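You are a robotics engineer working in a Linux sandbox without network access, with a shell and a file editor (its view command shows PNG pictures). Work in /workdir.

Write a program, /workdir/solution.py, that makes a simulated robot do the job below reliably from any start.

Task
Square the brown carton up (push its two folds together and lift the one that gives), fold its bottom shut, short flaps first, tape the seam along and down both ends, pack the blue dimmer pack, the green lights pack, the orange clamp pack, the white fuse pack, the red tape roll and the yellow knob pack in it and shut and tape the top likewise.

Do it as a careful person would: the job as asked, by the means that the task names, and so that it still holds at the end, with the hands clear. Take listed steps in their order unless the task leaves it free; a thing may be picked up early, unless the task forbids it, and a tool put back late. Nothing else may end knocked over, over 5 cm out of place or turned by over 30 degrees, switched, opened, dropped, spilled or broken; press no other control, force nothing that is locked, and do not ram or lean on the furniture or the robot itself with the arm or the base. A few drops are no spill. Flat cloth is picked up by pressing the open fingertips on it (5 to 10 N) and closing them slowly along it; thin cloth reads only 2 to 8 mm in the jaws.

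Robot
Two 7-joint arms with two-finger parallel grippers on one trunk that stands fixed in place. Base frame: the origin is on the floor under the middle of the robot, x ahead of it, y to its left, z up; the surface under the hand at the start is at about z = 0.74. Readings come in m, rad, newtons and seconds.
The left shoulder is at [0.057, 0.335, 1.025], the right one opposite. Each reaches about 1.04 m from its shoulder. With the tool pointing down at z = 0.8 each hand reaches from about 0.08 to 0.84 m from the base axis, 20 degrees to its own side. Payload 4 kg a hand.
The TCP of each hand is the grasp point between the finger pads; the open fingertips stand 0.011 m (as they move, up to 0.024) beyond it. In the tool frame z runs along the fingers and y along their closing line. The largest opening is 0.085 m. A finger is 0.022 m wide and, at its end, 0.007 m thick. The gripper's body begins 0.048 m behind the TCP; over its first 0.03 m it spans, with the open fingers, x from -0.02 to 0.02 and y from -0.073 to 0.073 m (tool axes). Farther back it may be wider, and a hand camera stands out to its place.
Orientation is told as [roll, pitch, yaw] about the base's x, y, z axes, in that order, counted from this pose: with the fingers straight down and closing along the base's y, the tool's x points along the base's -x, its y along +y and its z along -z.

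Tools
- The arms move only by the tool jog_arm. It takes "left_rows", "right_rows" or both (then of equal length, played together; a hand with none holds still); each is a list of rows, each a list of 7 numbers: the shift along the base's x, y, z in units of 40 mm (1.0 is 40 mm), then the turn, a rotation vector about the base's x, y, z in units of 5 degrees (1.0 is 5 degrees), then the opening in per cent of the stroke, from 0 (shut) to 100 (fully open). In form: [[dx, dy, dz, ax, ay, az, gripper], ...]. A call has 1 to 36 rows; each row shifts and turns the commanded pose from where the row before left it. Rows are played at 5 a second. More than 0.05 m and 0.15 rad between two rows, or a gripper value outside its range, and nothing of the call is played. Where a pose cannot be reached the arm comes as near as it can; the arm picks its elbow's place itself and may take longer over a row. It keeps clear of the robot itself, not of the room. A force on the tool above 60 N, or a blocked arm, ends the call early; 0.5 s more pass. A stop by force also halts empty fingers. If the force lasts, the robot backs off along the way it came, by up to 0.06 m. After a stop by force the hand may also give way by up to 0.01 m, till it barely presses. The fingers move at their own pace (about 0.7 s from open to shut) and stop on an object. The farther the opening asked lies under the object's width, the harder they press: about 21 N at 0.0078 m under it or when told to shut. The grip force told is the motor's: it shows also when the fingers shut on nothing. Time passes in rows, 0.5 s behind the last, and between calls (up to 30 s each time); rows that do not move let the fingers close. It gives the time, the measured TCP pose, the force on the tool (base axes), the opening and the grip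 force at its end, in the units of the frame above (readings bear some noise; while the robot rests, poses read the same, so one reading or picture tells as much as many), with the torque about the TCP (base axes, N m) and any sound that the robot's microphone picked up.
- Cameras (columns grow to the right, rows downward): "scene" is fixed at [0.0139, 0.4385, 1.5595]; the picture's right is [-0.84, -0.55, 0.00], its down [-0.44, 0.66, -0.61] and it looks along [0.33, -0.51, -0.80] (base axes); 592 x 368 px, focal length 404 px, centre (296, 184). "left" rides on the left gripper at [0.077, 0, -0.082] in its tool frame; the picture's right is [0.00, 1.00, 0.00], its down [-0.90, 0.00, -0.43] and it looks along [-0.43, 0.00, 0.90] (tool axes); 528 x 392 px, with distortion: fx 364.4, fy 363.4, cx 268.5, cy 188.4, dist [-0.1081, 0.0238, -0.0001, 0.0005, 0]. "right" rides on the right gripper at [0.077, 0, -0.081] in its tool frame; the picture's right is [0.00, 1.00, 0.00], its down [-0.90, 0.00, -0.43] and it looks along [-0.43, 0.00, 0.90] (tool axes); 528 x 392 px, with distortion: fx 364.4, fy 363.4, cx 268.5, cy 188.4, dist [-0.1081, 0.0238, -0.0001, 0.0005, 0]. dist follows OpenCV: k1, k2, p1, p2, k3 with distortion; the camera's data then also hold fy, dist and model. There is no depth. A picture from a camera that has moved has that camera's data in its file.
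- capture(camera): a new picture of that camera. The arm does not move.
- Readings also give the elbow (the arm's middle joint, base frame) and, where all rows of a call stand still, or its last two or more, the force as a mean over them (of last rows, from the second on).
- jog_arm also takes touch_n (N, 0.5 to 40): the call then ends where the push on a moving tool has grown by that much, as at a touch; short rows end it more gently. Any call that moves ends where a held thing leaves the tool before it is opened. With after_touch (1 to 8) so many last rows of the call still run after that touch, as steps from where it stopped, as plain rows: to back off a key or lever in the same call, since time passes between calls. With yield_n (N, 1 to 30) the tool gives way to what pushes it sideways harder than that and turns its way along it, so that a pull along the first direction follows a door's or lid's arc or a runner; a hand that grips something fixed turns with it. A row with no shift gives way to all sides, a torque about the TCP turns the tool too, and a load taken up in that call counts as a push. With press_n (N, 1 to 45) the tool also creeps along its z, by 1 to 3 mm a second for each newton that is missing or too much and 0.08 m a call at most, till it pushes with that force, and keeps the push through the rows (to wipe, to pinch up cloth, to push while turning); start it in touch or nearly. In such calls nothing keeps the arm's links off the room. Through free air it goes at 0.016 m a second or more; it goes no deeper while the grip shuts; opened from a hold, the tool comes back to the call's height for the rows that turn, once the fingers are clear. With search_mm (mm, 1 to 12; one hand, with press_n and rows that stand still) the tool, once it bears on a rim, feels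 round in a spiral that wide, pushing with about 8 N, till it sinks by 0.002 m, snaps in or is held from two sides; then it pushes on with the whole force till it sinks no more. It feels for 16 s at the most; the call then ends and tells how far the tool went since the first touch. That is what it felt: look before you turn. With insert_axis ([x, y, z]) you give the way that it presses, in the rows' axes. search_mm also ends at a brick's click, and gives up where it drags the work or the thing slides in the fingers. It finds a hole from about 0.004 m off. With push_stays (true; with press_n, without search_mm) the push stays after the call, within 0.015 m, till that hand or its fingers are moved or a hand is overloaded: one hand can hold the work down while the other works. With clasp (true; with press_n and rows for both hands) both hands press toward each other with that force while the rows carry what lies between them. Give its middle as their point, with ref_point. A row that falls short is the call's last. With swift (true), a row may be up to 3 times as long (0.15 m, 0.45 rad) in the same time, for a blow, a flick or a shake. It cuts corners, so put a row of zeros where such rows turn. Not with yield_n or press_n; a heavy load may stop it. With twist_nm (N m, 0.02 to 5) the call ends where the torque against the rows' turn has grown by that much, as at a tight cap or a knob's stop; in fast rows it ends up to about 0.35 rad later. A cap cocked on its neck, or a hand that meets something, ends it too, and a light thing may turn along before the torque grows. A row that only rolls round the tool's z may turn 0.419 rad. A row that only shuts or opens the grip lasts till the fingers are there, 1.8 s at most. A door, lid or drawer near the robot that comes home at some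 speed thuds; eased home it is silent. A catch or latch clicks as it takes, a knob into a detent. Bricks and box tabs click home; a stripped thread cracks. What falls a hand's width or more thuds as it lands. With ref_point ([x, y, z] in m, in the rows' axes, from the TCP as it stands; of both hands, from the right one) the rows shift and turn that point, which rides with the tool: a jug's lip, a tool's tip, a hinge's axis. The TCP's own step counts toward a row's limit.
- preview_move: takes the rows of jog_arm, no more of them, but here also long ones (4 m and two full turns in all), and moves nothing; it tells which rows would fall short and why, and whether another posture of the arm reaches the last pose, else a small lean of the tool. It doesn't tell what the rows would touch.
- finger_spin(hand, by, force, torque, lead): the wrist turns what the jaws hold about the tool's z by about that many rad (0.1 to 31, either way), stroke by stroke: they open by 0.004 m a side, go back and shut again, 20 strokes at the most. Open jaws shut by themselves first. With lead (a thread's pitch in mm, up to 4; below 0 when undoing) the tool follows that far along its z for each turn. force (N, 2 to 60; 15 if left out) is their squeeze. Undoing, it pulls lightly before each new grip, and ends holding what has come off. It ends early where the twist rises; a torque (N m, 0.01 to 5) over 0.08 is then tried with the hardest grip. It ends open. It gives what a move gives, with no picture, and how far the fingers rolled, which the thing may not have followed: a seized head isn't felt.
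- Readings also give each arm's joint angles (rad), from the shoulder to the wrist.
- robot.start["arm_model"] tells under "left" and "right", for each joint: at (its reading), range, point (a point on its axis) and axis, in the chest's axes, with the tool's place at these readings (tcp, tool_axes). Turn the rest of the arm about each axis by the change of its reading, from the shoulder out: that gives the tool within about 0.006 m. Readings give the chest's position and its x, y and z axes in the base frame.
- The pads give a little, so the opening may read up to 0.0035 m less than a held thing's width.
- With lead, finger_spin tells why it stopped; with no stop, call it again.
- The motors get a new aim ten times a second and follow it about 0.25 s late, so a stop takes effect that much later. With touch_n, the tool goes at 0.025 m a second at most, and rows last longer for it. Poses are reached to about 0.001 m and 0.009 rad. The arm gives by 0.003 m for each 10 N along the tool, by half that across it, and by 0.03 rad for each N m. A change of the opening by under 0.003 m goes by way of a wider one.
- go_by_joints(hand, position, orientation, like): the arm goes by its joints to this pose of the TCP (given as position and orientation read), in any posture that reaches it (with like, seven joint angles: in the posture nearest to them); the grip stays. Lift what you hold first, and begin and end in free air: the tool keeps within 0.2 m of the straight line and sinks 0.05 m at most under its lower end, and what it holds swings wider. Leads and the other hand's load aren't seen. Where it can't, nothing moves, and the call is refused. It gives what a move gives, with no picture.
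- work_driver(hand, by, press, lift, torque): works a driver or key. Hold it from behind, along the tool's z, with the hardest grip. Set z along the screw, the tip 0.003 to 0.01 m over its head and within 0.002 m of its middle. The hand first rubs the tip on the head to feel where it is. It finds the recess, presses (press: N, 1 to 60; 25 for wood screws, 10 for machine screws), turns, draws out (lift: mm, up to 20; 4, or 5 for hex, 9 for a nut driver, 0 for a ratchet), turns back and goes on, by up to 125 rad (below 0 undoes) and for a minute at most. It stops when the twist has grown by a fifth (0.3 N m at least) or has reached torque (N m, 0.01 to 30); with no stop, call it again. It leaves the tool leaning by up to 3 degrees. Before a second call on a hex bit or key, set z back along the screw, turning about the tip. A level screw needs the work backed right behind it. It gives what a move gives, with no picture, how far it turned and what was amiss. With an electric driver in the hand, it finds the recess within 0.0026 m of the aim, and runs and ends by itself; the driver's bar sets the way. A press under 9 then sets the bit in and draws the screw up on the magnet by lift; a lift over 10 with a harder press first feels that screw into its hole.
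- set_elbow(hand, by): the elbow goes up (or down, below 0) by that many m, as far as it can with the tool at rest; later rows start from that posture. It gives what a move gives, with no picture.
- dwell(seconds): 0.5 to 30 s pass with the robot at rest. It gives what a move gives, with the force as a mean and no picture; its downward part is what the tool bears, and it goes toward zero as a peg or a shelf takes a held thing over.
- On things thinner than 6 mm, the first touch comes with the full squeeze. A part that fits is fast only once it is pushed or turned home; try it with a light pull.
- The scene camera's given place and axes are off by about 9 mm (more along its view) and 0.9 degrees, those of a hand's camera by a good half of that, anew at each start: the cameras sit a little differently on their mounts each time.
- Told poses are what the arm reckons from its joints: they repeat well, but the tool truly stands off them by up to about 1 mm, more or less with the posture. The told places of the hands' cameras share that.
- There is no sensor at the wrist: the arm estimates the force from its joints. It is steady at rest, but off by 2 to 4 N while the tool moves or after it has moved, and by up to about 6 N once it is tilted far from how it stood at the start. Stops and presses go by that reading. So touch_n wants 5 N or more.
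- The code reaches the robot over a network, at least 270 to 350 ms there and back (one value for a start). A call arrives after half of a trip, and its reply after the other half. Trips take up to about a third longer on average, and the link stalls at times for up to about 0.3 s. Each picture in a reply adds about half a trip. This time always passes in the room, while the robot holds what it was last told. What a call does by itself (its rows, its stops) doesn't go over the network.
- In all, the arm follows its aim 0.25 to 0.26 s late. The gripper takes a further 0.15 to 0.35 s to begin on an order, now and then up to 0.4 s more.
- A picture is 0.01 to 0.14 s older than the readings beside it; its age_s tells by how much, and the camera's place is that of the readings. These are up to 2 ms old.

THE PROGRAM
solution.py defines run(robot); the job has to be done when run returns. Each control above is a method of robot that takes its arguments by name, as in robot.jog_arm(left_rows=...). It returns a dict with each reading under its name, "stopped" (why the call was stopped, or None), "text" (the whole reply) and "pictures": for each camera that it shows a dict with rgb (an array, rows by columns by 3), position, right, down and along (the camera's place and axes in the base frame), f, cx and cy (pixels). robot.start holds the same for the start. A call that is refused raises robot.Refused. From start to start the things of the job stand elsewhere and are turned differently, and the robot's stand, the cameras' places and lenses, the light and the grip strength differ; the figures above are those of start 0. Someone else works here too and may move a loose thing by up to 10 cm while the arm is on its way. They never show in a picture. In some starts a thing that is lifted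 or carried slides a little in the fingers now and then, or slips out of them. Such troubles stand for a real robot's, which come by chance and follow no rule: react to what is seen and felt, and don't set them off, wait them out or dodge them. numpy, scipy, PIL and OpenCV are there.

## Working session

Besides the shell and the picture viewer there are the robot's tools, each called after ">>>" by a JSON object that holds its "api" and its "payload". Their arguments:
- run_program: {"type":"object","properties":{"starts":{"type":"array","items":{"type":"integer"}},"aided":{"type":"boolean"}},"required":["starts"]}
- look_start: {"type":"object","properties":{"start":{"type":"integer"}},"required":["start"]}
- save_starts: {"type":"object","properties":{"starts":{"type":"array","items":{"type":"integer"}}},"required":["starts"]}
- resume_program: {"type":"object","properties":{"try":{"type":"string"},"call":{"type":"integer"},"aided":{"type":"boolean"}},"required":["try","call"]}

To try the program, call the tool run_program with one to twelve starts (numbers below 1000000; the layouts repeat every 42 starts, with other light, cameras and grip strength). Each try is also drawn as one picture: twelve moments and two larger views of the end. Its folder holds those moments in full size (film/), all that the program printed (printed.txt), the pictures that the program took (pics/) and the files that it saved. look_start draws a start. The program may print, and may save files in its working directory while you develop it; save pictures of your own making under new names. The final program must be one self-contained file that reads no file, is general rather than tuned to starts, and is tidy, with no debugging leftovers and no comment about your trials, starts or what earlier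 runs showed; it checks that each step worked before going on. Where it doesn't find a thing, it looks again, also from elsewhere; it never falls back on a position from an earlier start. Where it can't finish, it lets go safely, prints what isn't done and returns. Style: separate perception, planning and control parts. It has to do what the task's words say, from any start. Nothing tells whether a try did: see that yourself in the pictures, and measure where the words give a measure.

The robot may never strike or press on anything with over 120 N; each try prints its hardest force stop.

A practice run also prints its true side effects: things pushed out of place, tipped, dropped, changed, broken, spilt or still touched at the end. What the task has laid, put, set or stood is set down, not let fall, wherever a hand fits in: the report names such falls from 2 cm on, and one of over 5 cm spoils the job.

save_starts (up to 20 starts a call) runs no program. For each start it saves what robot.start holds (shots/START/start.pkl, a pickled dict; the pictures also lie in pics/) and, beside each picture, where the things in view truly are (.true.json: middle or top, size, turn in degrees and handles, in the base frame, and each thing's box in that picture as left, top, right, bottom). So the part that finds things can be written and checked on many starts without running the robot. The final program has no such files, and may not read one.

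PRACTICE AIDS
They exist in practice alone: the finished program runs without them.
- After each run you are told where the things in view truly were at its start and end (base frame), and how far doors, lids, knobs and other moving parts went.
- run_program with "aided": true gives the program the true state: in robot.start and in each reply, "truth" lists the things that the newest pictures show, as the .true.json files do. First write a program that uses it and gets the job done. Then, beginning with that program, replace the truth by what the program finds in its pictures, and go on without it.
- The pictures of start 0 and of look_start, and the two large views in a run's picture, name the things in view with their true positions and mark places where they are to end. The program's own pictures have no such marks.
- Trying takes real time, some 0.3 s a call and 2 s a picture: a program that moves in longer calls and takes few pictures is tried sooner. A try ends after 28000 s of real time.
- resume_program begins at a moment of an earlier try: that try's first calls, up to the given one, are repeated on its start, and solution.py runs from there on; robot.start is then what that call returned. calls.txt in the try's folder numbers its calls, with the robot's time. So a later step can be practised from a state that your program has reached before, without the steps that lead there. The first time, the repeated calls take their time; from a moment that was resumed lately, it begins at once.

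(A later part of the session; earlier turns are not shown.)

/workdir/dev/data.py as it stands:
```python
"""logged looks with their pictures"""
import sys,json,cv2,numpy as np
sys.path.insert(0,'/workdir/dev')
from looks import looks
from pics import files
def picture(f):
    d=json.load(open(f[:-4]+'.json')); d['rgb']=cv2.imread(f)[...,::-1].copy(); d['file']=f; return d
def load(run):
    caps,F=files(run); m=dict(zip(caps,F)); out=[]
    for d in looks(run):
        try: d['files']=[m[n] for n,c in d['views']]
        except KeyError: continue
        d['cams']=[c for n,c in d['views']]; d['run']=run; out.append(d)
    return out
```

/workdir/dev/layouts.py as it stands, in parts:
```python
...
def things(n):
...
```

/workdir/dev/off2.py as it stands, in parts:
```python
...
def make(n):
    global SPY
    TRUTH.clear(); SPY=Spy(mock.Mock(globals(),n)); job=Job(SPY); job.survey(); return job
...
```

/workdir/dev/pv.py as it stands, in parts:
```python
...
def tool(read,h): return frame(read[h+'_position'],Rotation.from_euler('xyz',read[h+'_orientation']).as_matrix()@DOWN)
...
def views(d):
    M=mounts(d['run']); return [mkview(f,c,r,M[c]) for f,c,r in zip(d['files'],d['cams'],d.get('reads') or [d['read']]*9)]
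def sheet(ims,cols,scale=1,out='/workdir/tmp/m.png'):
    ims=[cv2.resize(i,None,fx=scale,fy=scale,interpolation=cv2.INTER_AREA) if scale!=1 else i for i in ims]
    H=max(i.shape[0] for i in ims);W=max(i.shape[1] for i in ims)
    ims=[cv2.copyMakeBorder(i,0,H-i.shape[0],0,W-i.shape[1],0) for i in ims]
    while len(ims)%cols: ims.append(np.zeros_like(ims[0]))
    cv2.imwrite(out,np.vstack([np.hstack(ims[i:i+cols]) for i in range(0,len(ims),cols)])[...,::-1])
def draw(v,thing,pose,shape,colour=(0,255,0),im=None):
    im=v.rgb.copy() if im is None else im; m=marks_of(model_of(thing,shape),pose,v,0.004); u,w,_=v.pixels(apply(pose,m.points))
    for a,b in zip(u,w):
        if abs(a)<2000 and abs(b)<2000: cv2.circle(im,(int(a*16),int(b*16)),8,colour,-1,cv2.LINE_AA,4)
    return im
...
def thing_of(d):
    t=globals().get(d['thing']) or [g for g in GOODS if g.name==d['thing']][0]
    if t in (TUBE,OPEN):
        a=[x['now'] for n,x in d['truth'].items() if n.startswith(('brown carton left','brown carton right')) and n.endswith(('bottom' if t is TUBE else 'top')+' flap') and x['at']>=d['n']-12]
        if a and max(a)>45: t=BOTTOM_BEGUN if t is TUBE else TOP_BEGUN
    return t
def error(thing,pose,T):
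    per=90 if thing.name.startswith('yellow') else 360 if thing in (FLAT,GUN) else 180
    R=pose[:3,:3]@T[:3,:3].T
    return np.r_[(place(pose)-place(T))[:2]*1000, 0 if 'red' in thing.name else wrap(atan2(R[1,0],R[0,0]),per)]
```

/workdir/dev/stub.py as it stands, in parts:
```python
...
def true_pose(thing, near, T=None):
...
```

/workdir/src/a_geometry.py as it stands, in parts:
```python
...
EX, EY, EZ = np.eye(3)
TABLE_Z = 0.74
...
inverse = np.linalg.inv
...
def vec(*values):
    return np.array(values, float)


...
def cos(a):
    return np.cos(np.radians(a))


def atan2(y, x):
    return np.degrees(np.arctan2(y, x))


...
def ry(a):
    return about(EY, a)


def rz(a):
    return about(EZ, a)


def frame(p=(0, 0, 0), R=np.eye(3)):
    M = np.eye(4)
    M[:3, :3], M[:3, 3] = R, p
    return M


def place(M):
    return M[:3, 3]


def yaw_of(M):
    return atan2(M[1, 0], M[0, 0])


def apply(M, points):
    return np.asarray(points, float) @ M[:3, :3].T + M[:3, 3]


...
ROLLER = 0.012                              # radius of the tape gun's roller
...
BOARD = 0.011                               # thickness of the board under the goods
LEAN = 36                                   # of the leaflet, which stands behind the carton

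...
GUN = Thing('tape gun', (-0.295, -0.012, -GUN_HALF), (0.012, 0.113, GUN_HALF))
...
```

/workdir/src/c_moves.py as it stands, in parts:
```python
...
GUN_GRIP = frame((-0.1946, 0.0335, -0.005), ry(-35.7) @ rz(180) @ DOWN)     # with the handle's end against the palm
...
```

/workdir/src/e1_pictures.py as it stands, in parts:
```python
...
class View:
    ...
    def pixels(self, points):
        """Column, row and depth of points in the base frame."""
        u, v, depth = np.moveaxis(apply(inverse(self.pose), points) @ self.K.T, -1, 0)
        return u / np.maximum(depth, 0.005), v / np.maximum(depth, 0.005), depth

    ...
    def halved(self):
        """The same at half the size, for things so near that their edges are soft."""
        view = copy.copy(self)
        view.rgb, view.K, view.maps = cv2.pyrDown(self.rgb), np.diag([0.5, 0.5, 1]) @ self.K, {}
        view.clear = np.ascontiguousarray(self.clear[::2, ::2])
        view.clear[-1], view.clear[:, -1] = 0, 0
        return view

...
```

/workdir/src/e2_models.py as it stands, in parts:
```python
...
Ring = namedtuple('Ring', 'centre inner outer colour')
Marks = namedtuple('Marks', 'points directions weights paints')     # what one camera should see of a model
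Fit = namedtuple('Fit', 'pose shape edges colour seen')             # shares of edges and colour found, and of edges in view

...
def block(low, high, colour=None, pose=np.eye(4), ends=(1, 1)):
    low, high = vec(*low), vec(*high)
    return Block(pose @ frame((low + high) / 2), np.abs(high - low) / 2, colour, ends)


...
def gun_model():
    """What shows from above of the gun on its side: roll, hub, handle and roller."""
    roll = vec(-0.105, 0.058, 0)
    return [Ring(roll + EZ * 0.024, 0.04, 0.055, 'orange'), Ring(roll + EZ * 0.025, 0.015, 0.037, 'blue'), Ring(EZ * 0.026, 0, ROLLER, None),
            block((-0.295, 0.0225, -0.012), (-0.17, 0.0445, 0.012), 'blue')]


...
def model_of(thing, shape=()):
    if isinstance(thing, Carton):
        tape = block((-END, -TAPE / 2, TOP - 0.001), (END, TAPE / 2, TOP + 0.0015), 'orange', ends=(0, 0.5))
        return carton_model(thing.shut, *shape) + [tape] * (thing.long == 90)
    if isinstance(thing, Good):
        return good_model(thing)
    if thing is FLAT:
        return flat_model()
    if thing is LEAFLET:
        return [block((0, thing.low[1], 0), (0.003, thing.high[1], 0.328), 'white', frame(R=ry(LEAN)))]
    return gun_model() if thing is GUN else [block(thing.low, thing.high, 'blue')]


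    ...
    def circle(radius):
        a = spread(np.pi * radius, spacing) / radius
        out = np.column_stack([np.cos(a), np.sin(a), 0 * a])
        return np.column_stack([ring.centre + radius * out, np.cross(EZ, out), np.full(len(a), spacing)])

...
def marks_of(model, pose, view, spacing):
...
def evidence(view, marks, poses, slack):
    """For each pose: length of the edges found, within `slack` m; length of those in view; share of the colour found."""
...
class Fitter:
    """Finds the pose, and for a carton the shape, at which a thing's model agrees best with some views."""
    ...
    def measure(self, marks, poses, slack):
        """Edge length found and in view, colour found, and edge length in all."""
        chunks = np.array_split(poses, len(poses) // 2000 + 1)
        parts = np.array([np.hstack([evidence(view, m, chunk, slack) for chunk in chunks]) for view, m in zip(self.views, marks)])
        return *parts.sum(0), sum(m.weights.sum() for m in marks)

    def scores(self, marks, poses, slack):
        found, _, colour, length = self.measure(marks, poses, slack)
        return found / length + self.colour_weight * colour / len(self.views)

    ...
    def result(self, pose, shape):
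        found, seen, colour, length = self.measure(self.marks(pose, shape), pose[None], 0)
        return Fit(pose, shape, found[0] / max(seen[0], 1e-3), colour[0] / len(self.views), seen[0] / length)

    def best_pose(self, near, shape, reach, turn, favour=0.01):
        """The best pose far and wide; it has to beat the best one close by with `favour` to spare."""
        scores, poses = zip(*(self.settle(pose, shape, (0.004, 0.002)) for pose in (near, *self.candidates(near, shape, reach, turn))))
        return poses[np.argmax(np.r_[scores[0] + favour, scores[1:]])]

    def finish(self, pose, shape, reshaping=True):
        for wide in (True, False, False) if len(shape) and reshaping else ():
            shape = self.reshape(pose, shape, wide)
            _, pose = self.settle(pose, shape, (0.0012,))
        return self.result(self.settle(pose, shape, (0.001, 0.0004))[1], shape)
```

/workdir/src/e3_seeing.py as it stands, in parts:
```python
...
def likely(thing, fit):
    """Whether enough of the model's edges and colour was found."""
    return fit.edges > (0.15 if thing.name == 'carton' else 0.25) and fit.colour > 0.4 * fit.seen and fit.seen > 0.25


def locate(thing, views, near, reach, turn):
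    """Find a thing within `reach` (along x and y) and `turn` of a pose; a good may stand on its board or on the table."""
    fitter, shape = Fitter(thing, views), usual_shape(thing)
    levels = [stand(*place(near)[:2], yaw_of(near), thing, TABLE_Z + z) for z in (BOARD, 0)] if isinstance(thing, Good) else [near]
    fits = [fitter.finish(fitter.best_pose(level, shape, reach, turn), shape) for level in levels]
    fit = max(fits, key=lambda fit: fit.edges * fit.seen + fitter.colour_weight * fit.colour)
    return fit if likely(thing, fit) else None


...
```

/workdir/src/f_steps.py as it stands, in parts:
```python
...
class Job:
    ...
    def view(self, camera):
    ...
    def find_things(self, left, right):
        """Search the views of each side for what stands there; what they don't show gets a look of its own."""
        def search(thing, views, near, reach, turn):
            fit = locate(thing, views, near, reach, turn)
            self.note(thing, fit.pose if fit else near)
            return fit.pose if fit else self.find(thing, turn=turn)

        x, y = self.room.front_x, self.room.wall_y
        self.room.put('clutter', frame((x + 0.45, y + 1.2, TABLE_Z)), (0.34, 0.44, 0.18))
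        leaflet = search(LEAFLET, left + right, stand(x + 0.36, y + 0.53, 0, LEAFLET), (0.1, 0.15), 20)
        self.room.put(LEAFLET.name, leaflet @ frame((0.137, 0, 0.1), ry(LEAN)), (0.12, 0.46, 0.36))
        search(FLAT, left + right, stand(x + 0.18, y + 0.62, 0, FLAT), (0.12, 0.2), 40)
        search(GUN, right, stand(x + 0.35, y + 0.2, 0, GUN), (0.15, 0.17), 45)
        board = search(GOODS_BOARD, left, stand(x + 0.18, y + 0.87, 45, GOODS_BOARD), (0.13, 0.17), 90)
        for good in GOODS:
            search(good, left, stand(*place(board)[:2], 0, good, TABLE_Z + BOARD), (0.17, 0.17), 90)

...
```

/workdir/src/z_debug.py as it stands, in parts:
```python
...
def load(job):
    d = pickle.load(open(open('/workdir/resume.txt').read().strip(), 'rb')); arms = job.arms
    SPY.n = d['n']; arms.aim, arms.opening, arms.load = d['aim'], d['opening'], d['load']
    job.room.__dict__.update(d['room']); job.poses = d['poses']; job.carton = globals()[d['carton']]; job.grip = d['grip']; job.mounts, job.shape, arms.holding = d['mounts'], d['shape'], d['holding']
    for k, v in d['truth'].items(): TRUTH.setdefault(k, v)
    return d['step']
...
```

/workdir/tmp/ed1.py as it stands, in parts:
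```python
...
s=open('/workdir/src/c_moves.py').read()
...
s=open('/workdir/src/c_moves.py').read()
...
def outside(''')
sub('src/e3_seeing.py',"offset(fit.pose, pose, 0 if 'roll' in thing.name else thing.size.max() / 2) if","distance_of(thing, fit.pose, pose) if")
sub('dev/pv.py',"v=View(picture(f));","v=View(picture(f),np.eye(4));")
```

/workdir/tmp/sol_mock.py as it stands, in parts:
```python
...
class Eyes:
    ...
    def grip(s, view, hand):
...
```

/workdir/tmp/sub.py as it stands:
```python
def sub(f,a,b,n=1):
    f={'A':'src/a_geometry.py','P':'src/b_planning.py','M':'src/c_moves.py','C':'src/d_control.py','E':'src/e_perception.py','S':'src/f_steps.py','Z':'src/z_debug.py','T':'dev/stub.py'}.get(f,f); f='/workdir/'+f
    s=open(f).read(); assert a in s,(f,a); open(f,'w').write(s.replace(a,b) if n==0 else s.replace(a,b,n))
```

View /workdir/tmp/m.png

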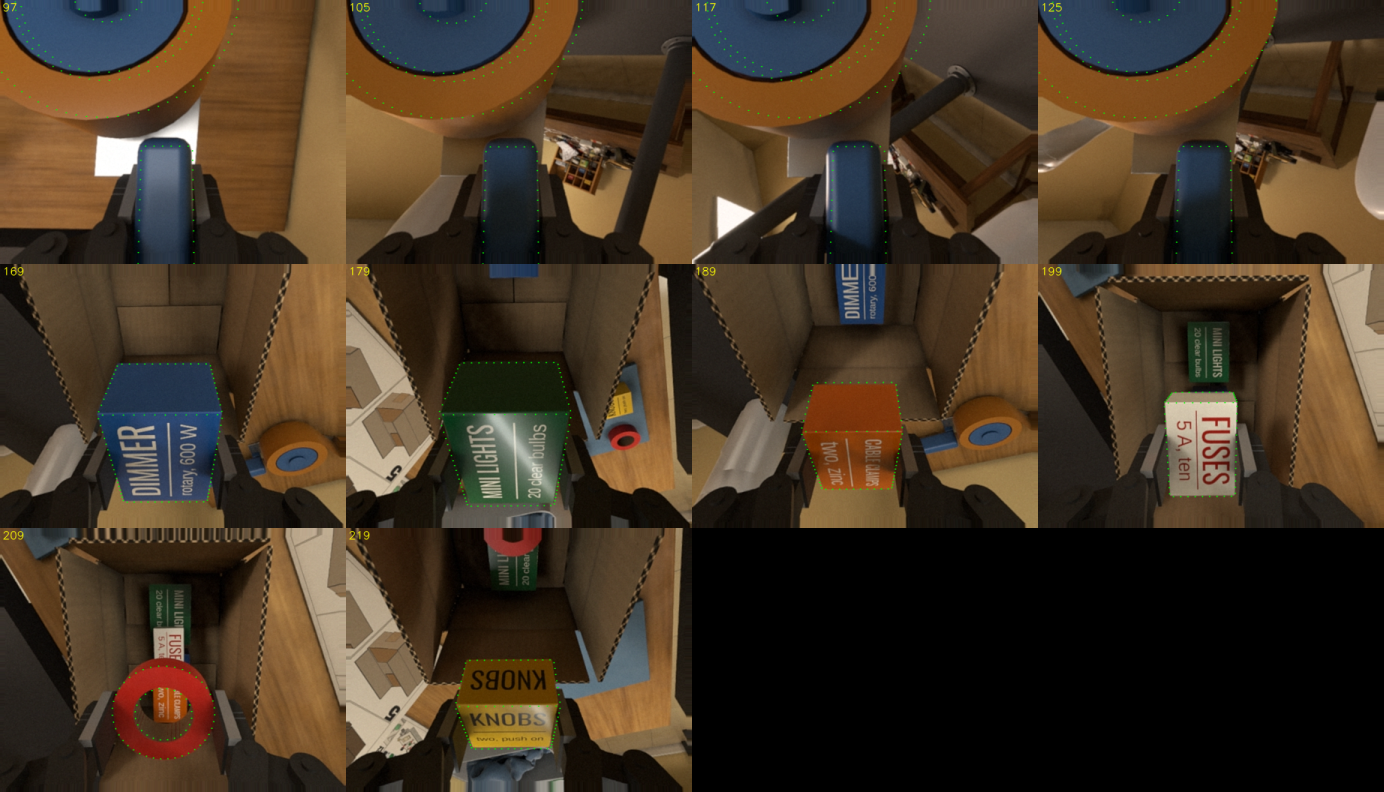

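```bash
cd /workdir; cat > tmp/p7.py <<'E'
exec(open('/workdir/dev/pv.py').read())
ims=[]
for run,x0,y0 in (('050_start19',0.563,-0.195),('050_start26',0.67,-0.143)):
  V=[views(d)[-1] for d in load(run) if d.get('thing')=='LEAFLET' and len(d['views'])<3]
  def marks(p):
    x,y,yaw,lean,L,W,z=p
    model=[block((0,-W,0),(0.003,W,L),'white',frame(R=ry(lean)))]; pose=frame((x,y,TABLE_Z+z),rz(yaw))
    return [marks_of(model,pose,v,0.01) for v in V],pose
  def score(p,slack):
    ms,pose=marks(p)
    return -sum(evidence(v,m,pose[None],slack)[0][0] for v,m in zip(V,ms))/sum(m.weights.sum() for m in ms)
  best=min(((score((x0+dx,y0,yw,l,0.297,0.21,0),0.004),x0+dx,y0,yw,l) for l in range(22,40,2) for dx in np.arange(-.012,.013,.004) for yw in (0,1.5)))
  p=np.array((*best[1:],0.297,0.21,0)); st=vec(.003,.003,.5,1,.002,.001,0.002)
  for k in (1,.5,.25):
    for it in range(4):
      for i in range(7):
        p=min((p+np.eye(7)[i]*st*k*j for j in range(-3,4)),key=lambda q:score(q,0))
  print(best,p,score(p,0))
  ms,pose=marks(p)
  for v,m in list(zip(V,ms))[:3]:
    im=v.rgb.copy(); u,w,_=v.pixels(apply(pose,m.points))
    for a,b in zip(u,w): cv2.circle(im,(int(a*16),int(b*16)),12,(0,255,0),-1,cv2.LINE_AA,4)
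    ims.append(im)
sheet(ims,3,0.8)
E
python3 tmp/p7.py; python3 - <<'E'
import sys; sys.path.insert(0,'/workdir/dev')
from layouts import things
for n in range(42):
    T={t['name']:t for t in things(n)}
    if 'carton leaflet' in T: L=T['carton leaflet']; print(n,L['centre'][:2],L['yaw'],end='; ')
E
```

```text
(np.float64(-0.31131850828703406), np.float64(0.563), -0.195, 0, 32) [ 0.563 -0.207  0.    32.     0.297  0.205  0.   ] -0.4540727213125048
(np.float64(-0.2929254996816175), np.float64(0.674), -0.143, 1.5, 34) [ 0.674 -0.144  1.5   32.     0.299  0.206  0.002] -0.42398031632559274
0 [0.656, -0.15] -91.0; 1 [0.71, -0.295] -90.0; 2 [0.77, -0.262] -94.0; 3 [np.float64(0.76), np.float64(-0.34500000000000003)] -90; 4 [np.float64(0.7100000000000001), np.float64(-0.195)] -90; 5 [0.669, -0.265] -93.0; 6 [0.758, -0.208] -85.0; 7 [0.667, -0.32] -91.0; 8 [0.705, -0.178] -96.0; 9 [0.708, -0.195] -87.0; 10 [0.654, -0.248] -89.0; 11 [0.65, -0.291] -86.0; 12 [np.float64(0.81), np.float64(-0.195)] -90; 13 [0.656, -0.214] -84.0; 14 [0.66, -0.245] -90.0; 15 [np.float64(0.76), np.float64(-0.245)] -90; 16 [0.666, -0.246] -88.0; 17 [0.64, -0.315] -83.0; 18 [0.707, -0.17] -93.0; 19 [0.66, -0.195] -90.0; 20 [np.float64(0.76), np.float64(-0.29500000000000004)] -90; 21 [0.653, -0.268] -91.0; 22 [0.673, -0.346] -89.0; 23 [np.float64(0.7100000000000001), np.float64(-0.195)] -90; 24 [0.666, -0.314] -88.0; 25 [0.653, -0.189] -87.0; 26 [np.float64(0.76), np.float64(-0.14500000000000002)] -90; 27 [0.695, -0.309] -91.0; 28 [np.float64(0.66), np.float64(-0.29500000000000004)] -90; 29 [np.float64(0.76), np.float64(-0.245)] -90; 30 [0.66, -0.195] -90.0; 31 [0.654, -0.159] -93.0; 32 [0.671, -0.252] -91.0; 33 [np.float64(0.7100000000000001), np.float64(-0.29500000000000004)] -90; 34 [0.696, -0.271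] -98.0; 35 [np.float64(0.9600000000000001), np.float64(-0.245)] -90; 36 [0.719, -0.21] -89.0; 37 [0.71, -0.345] -90.0; 38 [0.653, -0.363] -88.0; 39 [0.658, -0.268] -88.0; 40 [np.float64(0.7100000000000001), np.float64(-0.195)] -90; 41 [np.float64(0.7100000000000001), np.float64(-0.195)] -90; 
```

View /workdir/tmp/m.png

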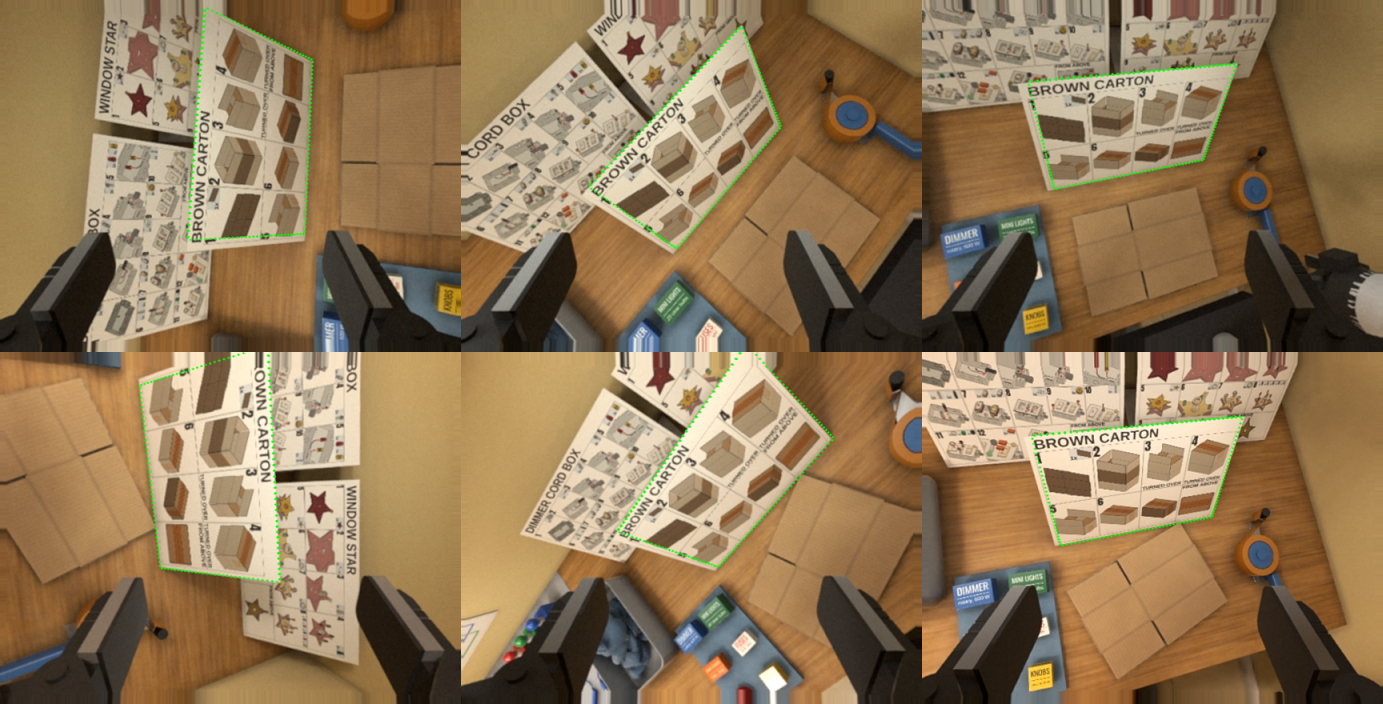

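```bash
cd /workdir; cat > tmp/p9.py <<'E'
exec(open('/workdir/dev/pv.py').read())
S=[]
for run in ('049_start19','049_start37','049_start26','050_start19'):
  for d in load(run):
    if d.get('thing')=='GUN' and len(d['views'])<3 and 'blue tape gun' in d['truth']:
        g=d['truth']['blue tape gun']
        if d['kind']=='grip':
            tl=d.get('tool'); 
            if tl is None: tl=tool(d['read'],'right')
            G=tl@inverse(GUN_GRIP); c=apply(inverse(G),g['centre']); h=apply(inverse(G),g['handles'][0])
            a=atan2(h[2]-c[2],c[0]-h[0]); m=(c+h)/2; T=G@frame([m[0],0,m[2]],ry(a))@frame([0.1885,0,0])
        else: T=true_pose(GUN,None,d['truth'])
        S.append((run,d,views(d)[-1],T))
print([(r[-2:],d['kind'],d['n']) for r,d,v,T in S]); print(S[0][1]['truth']['blue tape gun'])
pickle.dump([(r,d['kind'],d['n'],v,T) for r,d,v,T in S],open('/workdir/tmp/gunviews.pkl','wb')) if 0 else 0
ims=[]
for r,d,v,T in S:
    if r[:3]=='050' and d['n'] in (85,87,97,117):
        u,w,_=v.pixels(apply(T,(-0.14,0.04,0))); big=copy.copy(v); big.K=np.diag([2,2,1])@v.K; big.K[:2,2]+=0.5; big.rgb=cv2.resize(v.rgb,None,fx=2,fy=2,interpolation=cv2.INTER_CUBIC)
        im=draw(big,GUN,T,()); u=int(np.clip(2*u-350,0,452)); w=int(np.clip(2*w-280,0,320)); ims.append(im[w:w+560,u:u+700])
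sheet(ims,2,1)
E
python3 tmp/p9.py
```

```text
[('19', 'find', 82), ('19', 'is_at', 84), ('19', 'find', 254), ('19', 'is_at', 256), ('37', 'find', 75), ('37', 'is_at', 77), ('37', 'find', 234), ('37', 'is_at', 236), ('26', 'find', 86), ('26', 'is_at', 88), ('19', 'find', 85), ('19', 'is_at', 87), ('19', 'find', 89), ('19', 'is_at', 91), ('19', 'grip', 97), ('19', 'grip', 105), ('19', 'grip', 117), ('19', 'grip', 125)]
{'name': 'blue tape gun', 'centre': [0.41, -0.525, 0.769], 'size': [0.307, 0.125, 0.058], 'yaw': 0.0, 'tilt': 0, 'foot_top_z': [0.74, 0.798], 'handles': [[0.316, -0.542, 0.769]], 'at': 82}
```

View /workdir/tmp/m.png

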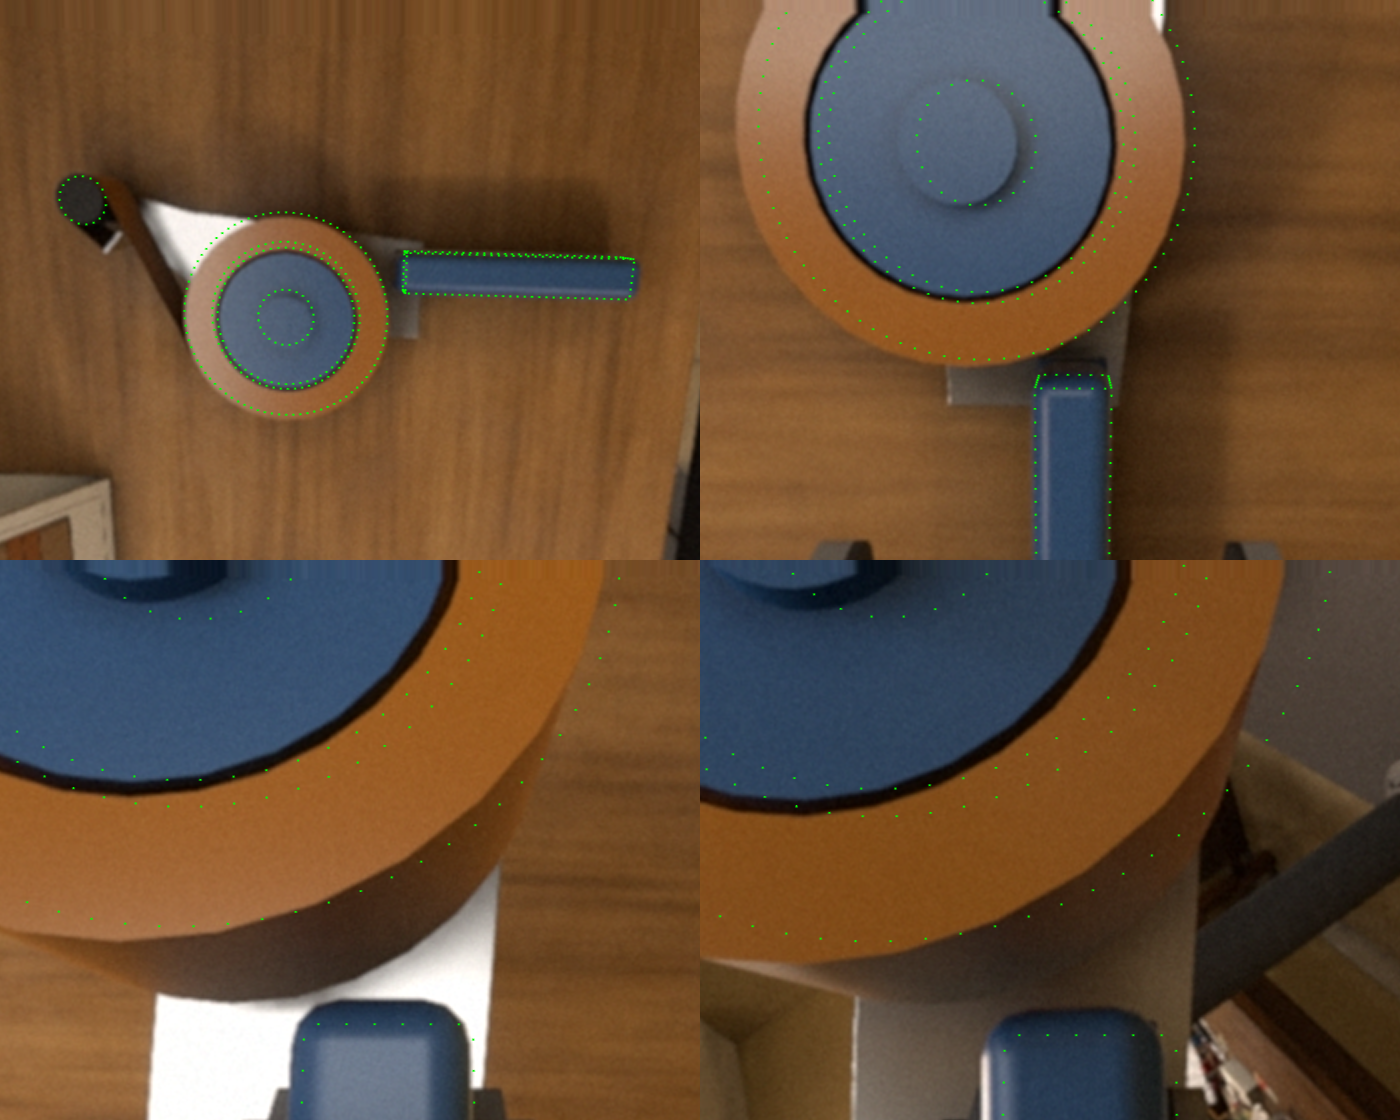

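```bash
cd /workdir; cat > tmp/p10.py <<'E'
exec(open('/workdir/tmp/p9.py').read().split('print([(r[-2:]')[0])
def fitpart(make,p,st,sel=S,rounds=(2,1,.5,.25)):
    def score(p,slack):
        f=l=0
        for r,d,v,T in sel:
            m=marks_of(make(*p),T,v,0.003); a,b,_=evidence(v,m,T[None],slack); f+=a[0]; l+=b[0]
        return -f/l
    p=vec(*p); st=vec(*st)
    for k in rounds:
      for it in range(2):
        for i in range(len(p)):
          if st[i]: p=min((p+np.eye(len(p))[i]*st*k*j for j in range(-3,4)),key=lambda q:score(q,0.002*(k>1)))
    print(np.round(p*1000,1),'%.2f'%-score(p,0)); return p
tb=[s for s in S if s[1]['kind']!='grip']
for sel in (tb,S):
  fitpart(lambda x,y,z,r:[Ring(vec(x,y,z),0,r,None)],(-.105,.061,.024,.055),(.001,)*4,sel)
  fitpart(lambda x,y,z,r:[Ring(vec(x,y,z),0,r,None)],(-.105,.061,.024,.038),(.001,)*4,sel)
  fitpart(lambda x,y,z,r:[Ring(vec(x,y,z),0,r,None)],(-.105,.061,.028,.014),(.001,)*4,sel)
  fitpart(lambda x0,x1,y0,y1,z:[block((x0,y0,z-0.005),(x1,y1,z))],(-.295,-.168,.0225,.0445,.012),(.001,)*5,sel)
fitpart(lambda x,y,z,r:[Ring(vec(x,y,z),0,r,None)],(0,0,.026,.012),(.001,)*4,tb)
E
python3 tmp/p10.py
```

```text
[-105.5   60.    23.    55. ] 0.30
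[-105.    60.5   22.8   38. ] 0.41
[-104.8   58.5   29.8   14. ] 0.21
[-298.7 -167.5   24.    43.5   10.5] 0.36
[-105.5   60.    23.    55. ] 0.29
[-105.2   61.8   23.8   37.5] 0.39
[-104.8   58.5   29.8   14. ] 0.21
[-298.2 -167.    24.    43.5   11. ] 0.36
[ 0.2  1.  27.  11.5] 0.43
```

```bash
cd /workdir; cat > tmp/e.py <<'E'
exec(open('/workdir/tmp/sub.py').read())
E2='src/e2_models.py'; E3='src/e3_seeing.py'
sub('A',"LEAN = 36 ","LEAN = 30 ")
sub(E2,"(0.003, thing.high[1], 0.328)","(0.003, thing.high[1], thing.high[2] / cos(LEAN))")
sub(E2,"""    roll = vec(-0.105, 0.058, 0)
    return [Ring(roll + EZ * 0.024, 0.04, 0.055, 'orange'), Ring(roll + EZ * 0.025, 0.015, 0.037, 'blue'), Ring(EZ * 0.026, 0, ROLLER, None),
            block((-0.295, 0.0225, -0.012), (-0.17, 0.0445, 0.012), 'blue')]""","""    roll = vec(-0.105, 0.0605, 0.023)
    return [Ring(roll, 0.0385, 0.055, 'orange'), Ring(roll, 0, 0.0375, 'blue'), Ring(EZ * 0.027, 0, ROLLER, None),
            block((-0.297, 0.023, -0.009), (-0.167, 0.044, 0.01), 'blue')]""")
sub(E2,"""        found, seen, colour, length = self.measure(self.marks(pose, shape), pose[None], 0)
        return Fit(pose, shape, found[0] / max(seen[0], 1e-3), colour[0] / len(self.views), seen[0] / length)""",
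"""        marks = self.marks(pose, shape)
        found, seen, colour = np.hstack([evidence(view, m, pose[None], 0) for view, m in zip(self.views, marks)])
        shares = seen / [max(m.weights.sum(), 1e-3) for m in marks]
        return Fit(pose, shape, found.sum() / max(seen.sum(), 1e-3), colour.sum() / max(shares.sum(), 1e-3), shares.max())""")
sub(E2,"# shares of edges and colour found, and of edges in view","# shares of edges and colour found, and of the thing in view")
sub(E3,"fit.colour > 0.4 * fit.seen and","fit.colour > 0.4 and")
sub(E3,"key=lambda fit: fit.edges * fit.seen + fitter.colour_weight * fit.colour)","key=lambda fit: (fit.edges + fitter.colour_weight * fit.colour) * fit.seen)")
sub('S',"leaflet @ frame((0.137, 0, 0.1), ry(LEAN)), (0.12, 0.46, 0.36))","leaflet @ frame(R=ry(LEAN)) @ frame((0.06, 0, 0.14)), (0.12, 0.44, 0.34))")
E
python3 tmp/e.py; cat > tmp/p11.py <<'E'
exec(open('/workdir/dev/pv.py').read())
for run in ('050_start19','050_start26'):
  for d in load(run):
    if d['kind']=='find' and d['thing'] in('LEAFLET','GUN'):
        th=thing_of(d); V=views(d); t=time.time(); F=Fitter(th,V); fit=F.finish(F.best_pose(d['near'],(),d['reach'],d['turn']),())
        print(run,d['n'],d['thing'],len(V),place(fit.pose)[:2],'%.1f'%yaw_of(fit.pose),np.array(fit[2:]),error(th,fit.pose,true_pose(th,None,d['truth'])) if th is GUN else '','%.1fs'%(time.time()-t))
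E
python3 tmp/p11.py
```

```text
050_start19 19 LEAFLET 10 [ 0.567 -0.196] 0.0 [0.402 0.488 0.435]  8.2s
050_start19 21 LEAFLET 1 [ 0.561 -0.196] 0.3 [0.497 0.801 0.957]  0.6s
050_start19 23 LEAFLET 2 [ 0.561 -0.196] 0.1 [0.508 0.8   1.   ]  1.5s
050_start19 25 LEAFLET 2 [ 0.561 -0.196] 0.1 [0.532 0.782 1.   ]  1.5s
050_start19 25 GUN 5 [ 0.552 -0.578] 0.2 [0.391 0.509 0.95 ] [ 0.246 -2.957  0.166] 4.0s
050_start19 85 GUN 1 [ 0.551 -0.576] -0.4 [0.55  0.628 1.   ] [-0.219 -0.451 -0.358] 0.7s
050_start19 89 GUN 1 [ 0.551 -0.576] 0.1 [0.541 0.649 1.   ] [-0.45  -0.027  0.056] 0.7s
050_start26 22 LEAFLET 10 [ 0.677 -0.137] 1.6 [0.422 0.484 0.442]  7.6s
050_start26 24 LEAFLET 1 [ 0.673 -0.137] 1.5 [0.532 0.882 0.841]  0.6s
050_start26 26 LEAFLET 2 [ 0.673 -0.136] 1.6 [0.476 0.862 0.935]  1.4s
050_start26 28 LEAFLET 2 [ 0.674 -0.135] 1.5 [0.462 0.793 1.   ]  1.5s
050_start26 30 LEAFLET 2 [ 0.674 -0.135] 1.6 [0.466 0.768 1.   ]  1.8s
050_start26 32 LEAFLET 2 [ 0.672 -0.135] 1.5 [0.476 0.801 1.   ]  2.1s
```

```bash
cd /workdir; cat > tmp/p12.py <<'E'
exec(open('/workdir/dev/pv.py').read())
def slipped(grip, slips):
    poses = np.tile(grip, (len(slips), 1, 1))
    poses[:, :3, :3] = Rotation.from_rotvec(np.radians(2 * slips[:, 3:]) * EY).as_matrix() @ grip[:3, :3]
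    poses[:, :3, 3] += 0.004 * slips[:, :3]
    return poses
def in_hand2(thing, view, tool, grip, half=True, keep=6):
    fitter = Fitter(thing, [view.halved() if half else view]); fitter.spacing=0.003
    def rate(best, step, count, side):
        grid = np.arange(-count, count + 1) * step
        slips = best + np.array(list(itertools.product(grid, side, grid, grid)))
        return slips, fitter.scores(fitter.marks(tool @ inverse(slipped(grip,best[None])[0]), ()), tool @ inverse(slipped(grip,slips)), 0.0015 * step)
    def climb(best):
        for step in (0.4,0.15,0.06):
            slips,sc=rate(best,step,2,(-step,0,step)); best=slips[sc.argmax()]
        return sc.max(),best
    slips,sc=rate(np.zeros(4),1,6,(0,)); C=[]
    for i in range(keep):
        j=sc.argmax(); C.append(climb(slips[j])); sc[np.abs(slips-slips[j]).max(1)<1.5]=-1
    s0,b0=climb(np.zeros(4)); s1,b1=max(C,key=lambda c:c[0])
    return s0,b0,s1,b1
for d in load('050_start19'):
    if d['kind']=='grip':
        v=views(d)[0]; th=thing_of(d)
        for half in (True,False):
            t=time.time(); s0,b0,s1,b1=in_hand2(th,v,d['tool'],d['grip'],half); o='%d %s %d %.2f %s %.2f %s'%(d['n'],th.name[:5],half,s0,(b0*(4,4,4,2)).round(1),s1,(b1*(4,4,4,2)).round(1))
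            w=vec(1.3,0,-2.2,3.3); s0,b0,s1,b1=in_hand2(th,v,d['tool'],slipped(d['grip'],w[None])[0],half); print(o,'| %.2f %.2f %s'%(s0,s1,((b1+w)*(4,4,4,2)).round(1)),'%.1fs'%((time.time()-t)/2))
E
python3 tmp/p12.py
```

```text
97 tape  1 0.20 [ 0.2 -2.2 -1.1  2. ] 0.20 [-3.  -1.8  5.2  8.4] | 0.15 0.20 [-2.8 -2.   5.4  7.7] 0.3s
97 tape  0 0.16 [ 0.6 -1.4 -3.3  2. ] 0.16 [ 0.  -1.4 -2.3  2.8] | 0.10 0.16 [-1.2 -1.  -1.2  5.4] 0.5s
105 tape  1 0.18 [ 0.  -0.8 -2.4  2. ] 0.19 [ 4.  -0.8 -9.2 -4.1] | 0.13 0.19 [ 3.8 -0.8 -8.6 -4.1] 0.3s
105 tape  0 0.15 [ 0.6 -0.6 -4.4  1.2] 0.15 [ 3.8 -0.6 -9.1 -3.8] | 0.08 0.15 [ 2.  -0.6 -6.3 -1. ] 0.4s
117 tape  1 0.10 [ 1.8 -2.4 -4.6  2. ] 0.13 [ 0.  -2.4 -5.   7.5] | 0.12 0.14 [-1.4 -2.4 -1.4 10.6] 0.3s
117 tape  0 0.06 [ 0.  -2.4 -2.6  2. ] 0.09 [  4.2   2.   26.7 -10.4] | 0.08 0.08 [15.1 -0.8 13.6 -3.8] 0.5s
125 tape  1 0.18 [ 1.2  0.6 -4.9  2.4] 0.18 [-0.2  0.8 -2.2  4.8] | 0.17 0.18 [-1.4  0.8 -0.1  6.8] 0.3s
125 tape  0 0.12 [ 1.2  0.6 -4.9  2.3] 0.13 [ 0.   1.  -4.9  5.2] | 0.12 0.13 [-1.   0.8 -1.2  6.3] 0.4s
169 blue  1 0.93 [ 0.2 -0.2  1.8 -0.9] 0.93 [ 0.1 -0.2  1.4 -0.4] | 0.75 0.93 [-0.2 -0.4  1.2 -0.4] 0.2s
169 blue  0 0.89 [-0.2 -0.4  1.4 -0.4] 0.89 [-0.2 -0.4  1.4 -0.5] | 0.62 0.88 [-0.3 -0.4  1.4 -0.7] 0.4s
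179 green 1 0.62 [ 0.6  0.2  2.2 -0.3] 0.62 [ 0.6  0.4  2.3 -0.3] | 0.41 0.61 [ 0.6  0.6  2.2 -0.1] 0.2s
179 green 0 0.60 [ 0.4  0.   2.  -0.1] 0.60 [ 0.4  0.   2.  -0. ] | 0.33 0.60 [ 0.4  0.   2.1 -0.3] 0.4s
189 orang 1 0.62 [ 2.6  0.   1.7 -1.5] 0.62 [ 2.6  0.   1.7 -1.5] | 0.39 0.63 [ 1.8  0.2  1.1 -1.5] 0.2s
189 orang 0 0.60 [2.1 0.  0.8 0. ] 0.61 [ 2.   0.   1.4 -1. ] | 0.40 0.61 [ 2.1  0.   1.4 -1.1] 0.4s
199 white 1 0.85 [-0.2  0.2  1.8 -1.8] 0.85 [-0.2  0.2  1.8 -1.8] | 0.57 0.85 [ 0.2  0.2  1.7 -0.4] 0.2s
199 white 0 0.92 [-0.2  0.   1.1 -1. ] 0.92 [-0.2  0.   1.1 -1. ] | 0.62 0.92 [-0.   0.   1.2 -0.4] 0.4s
209 red t 1 0.92 [-0.2  0.  -0.5 -0.6] 0.92 [-0.2  0.  -0.5 -0.6] | 0.76 0.92 [-0.2  0.  -0.4 -1.4] 0.2s
209 red t 0 0.85 [ 0.2  0.  -0.2 -1.1] 0.87 [ 0.   0.  -1.   0.2] | 0.70 0.87 [-0.6  0.2 -2.5  1.6] 0.4s
219 yello 1 0.77 [ 1.8 -0.4  2.4 -0.7] 0.76 [ 3.  -0.8  2.8 -0.9] | 0.57 0.77 [ 2.  -0.4  2.4 -0.4] 0.2s
219 yello 0 0.75 [ 1.4 -0.4  2.  -0.3] 0.75 [ 1.4 -0.4  2.  -0.3] | 0.43 0.75 [ 2.2 -0.2  2.4 -0.2] 0.4s
```

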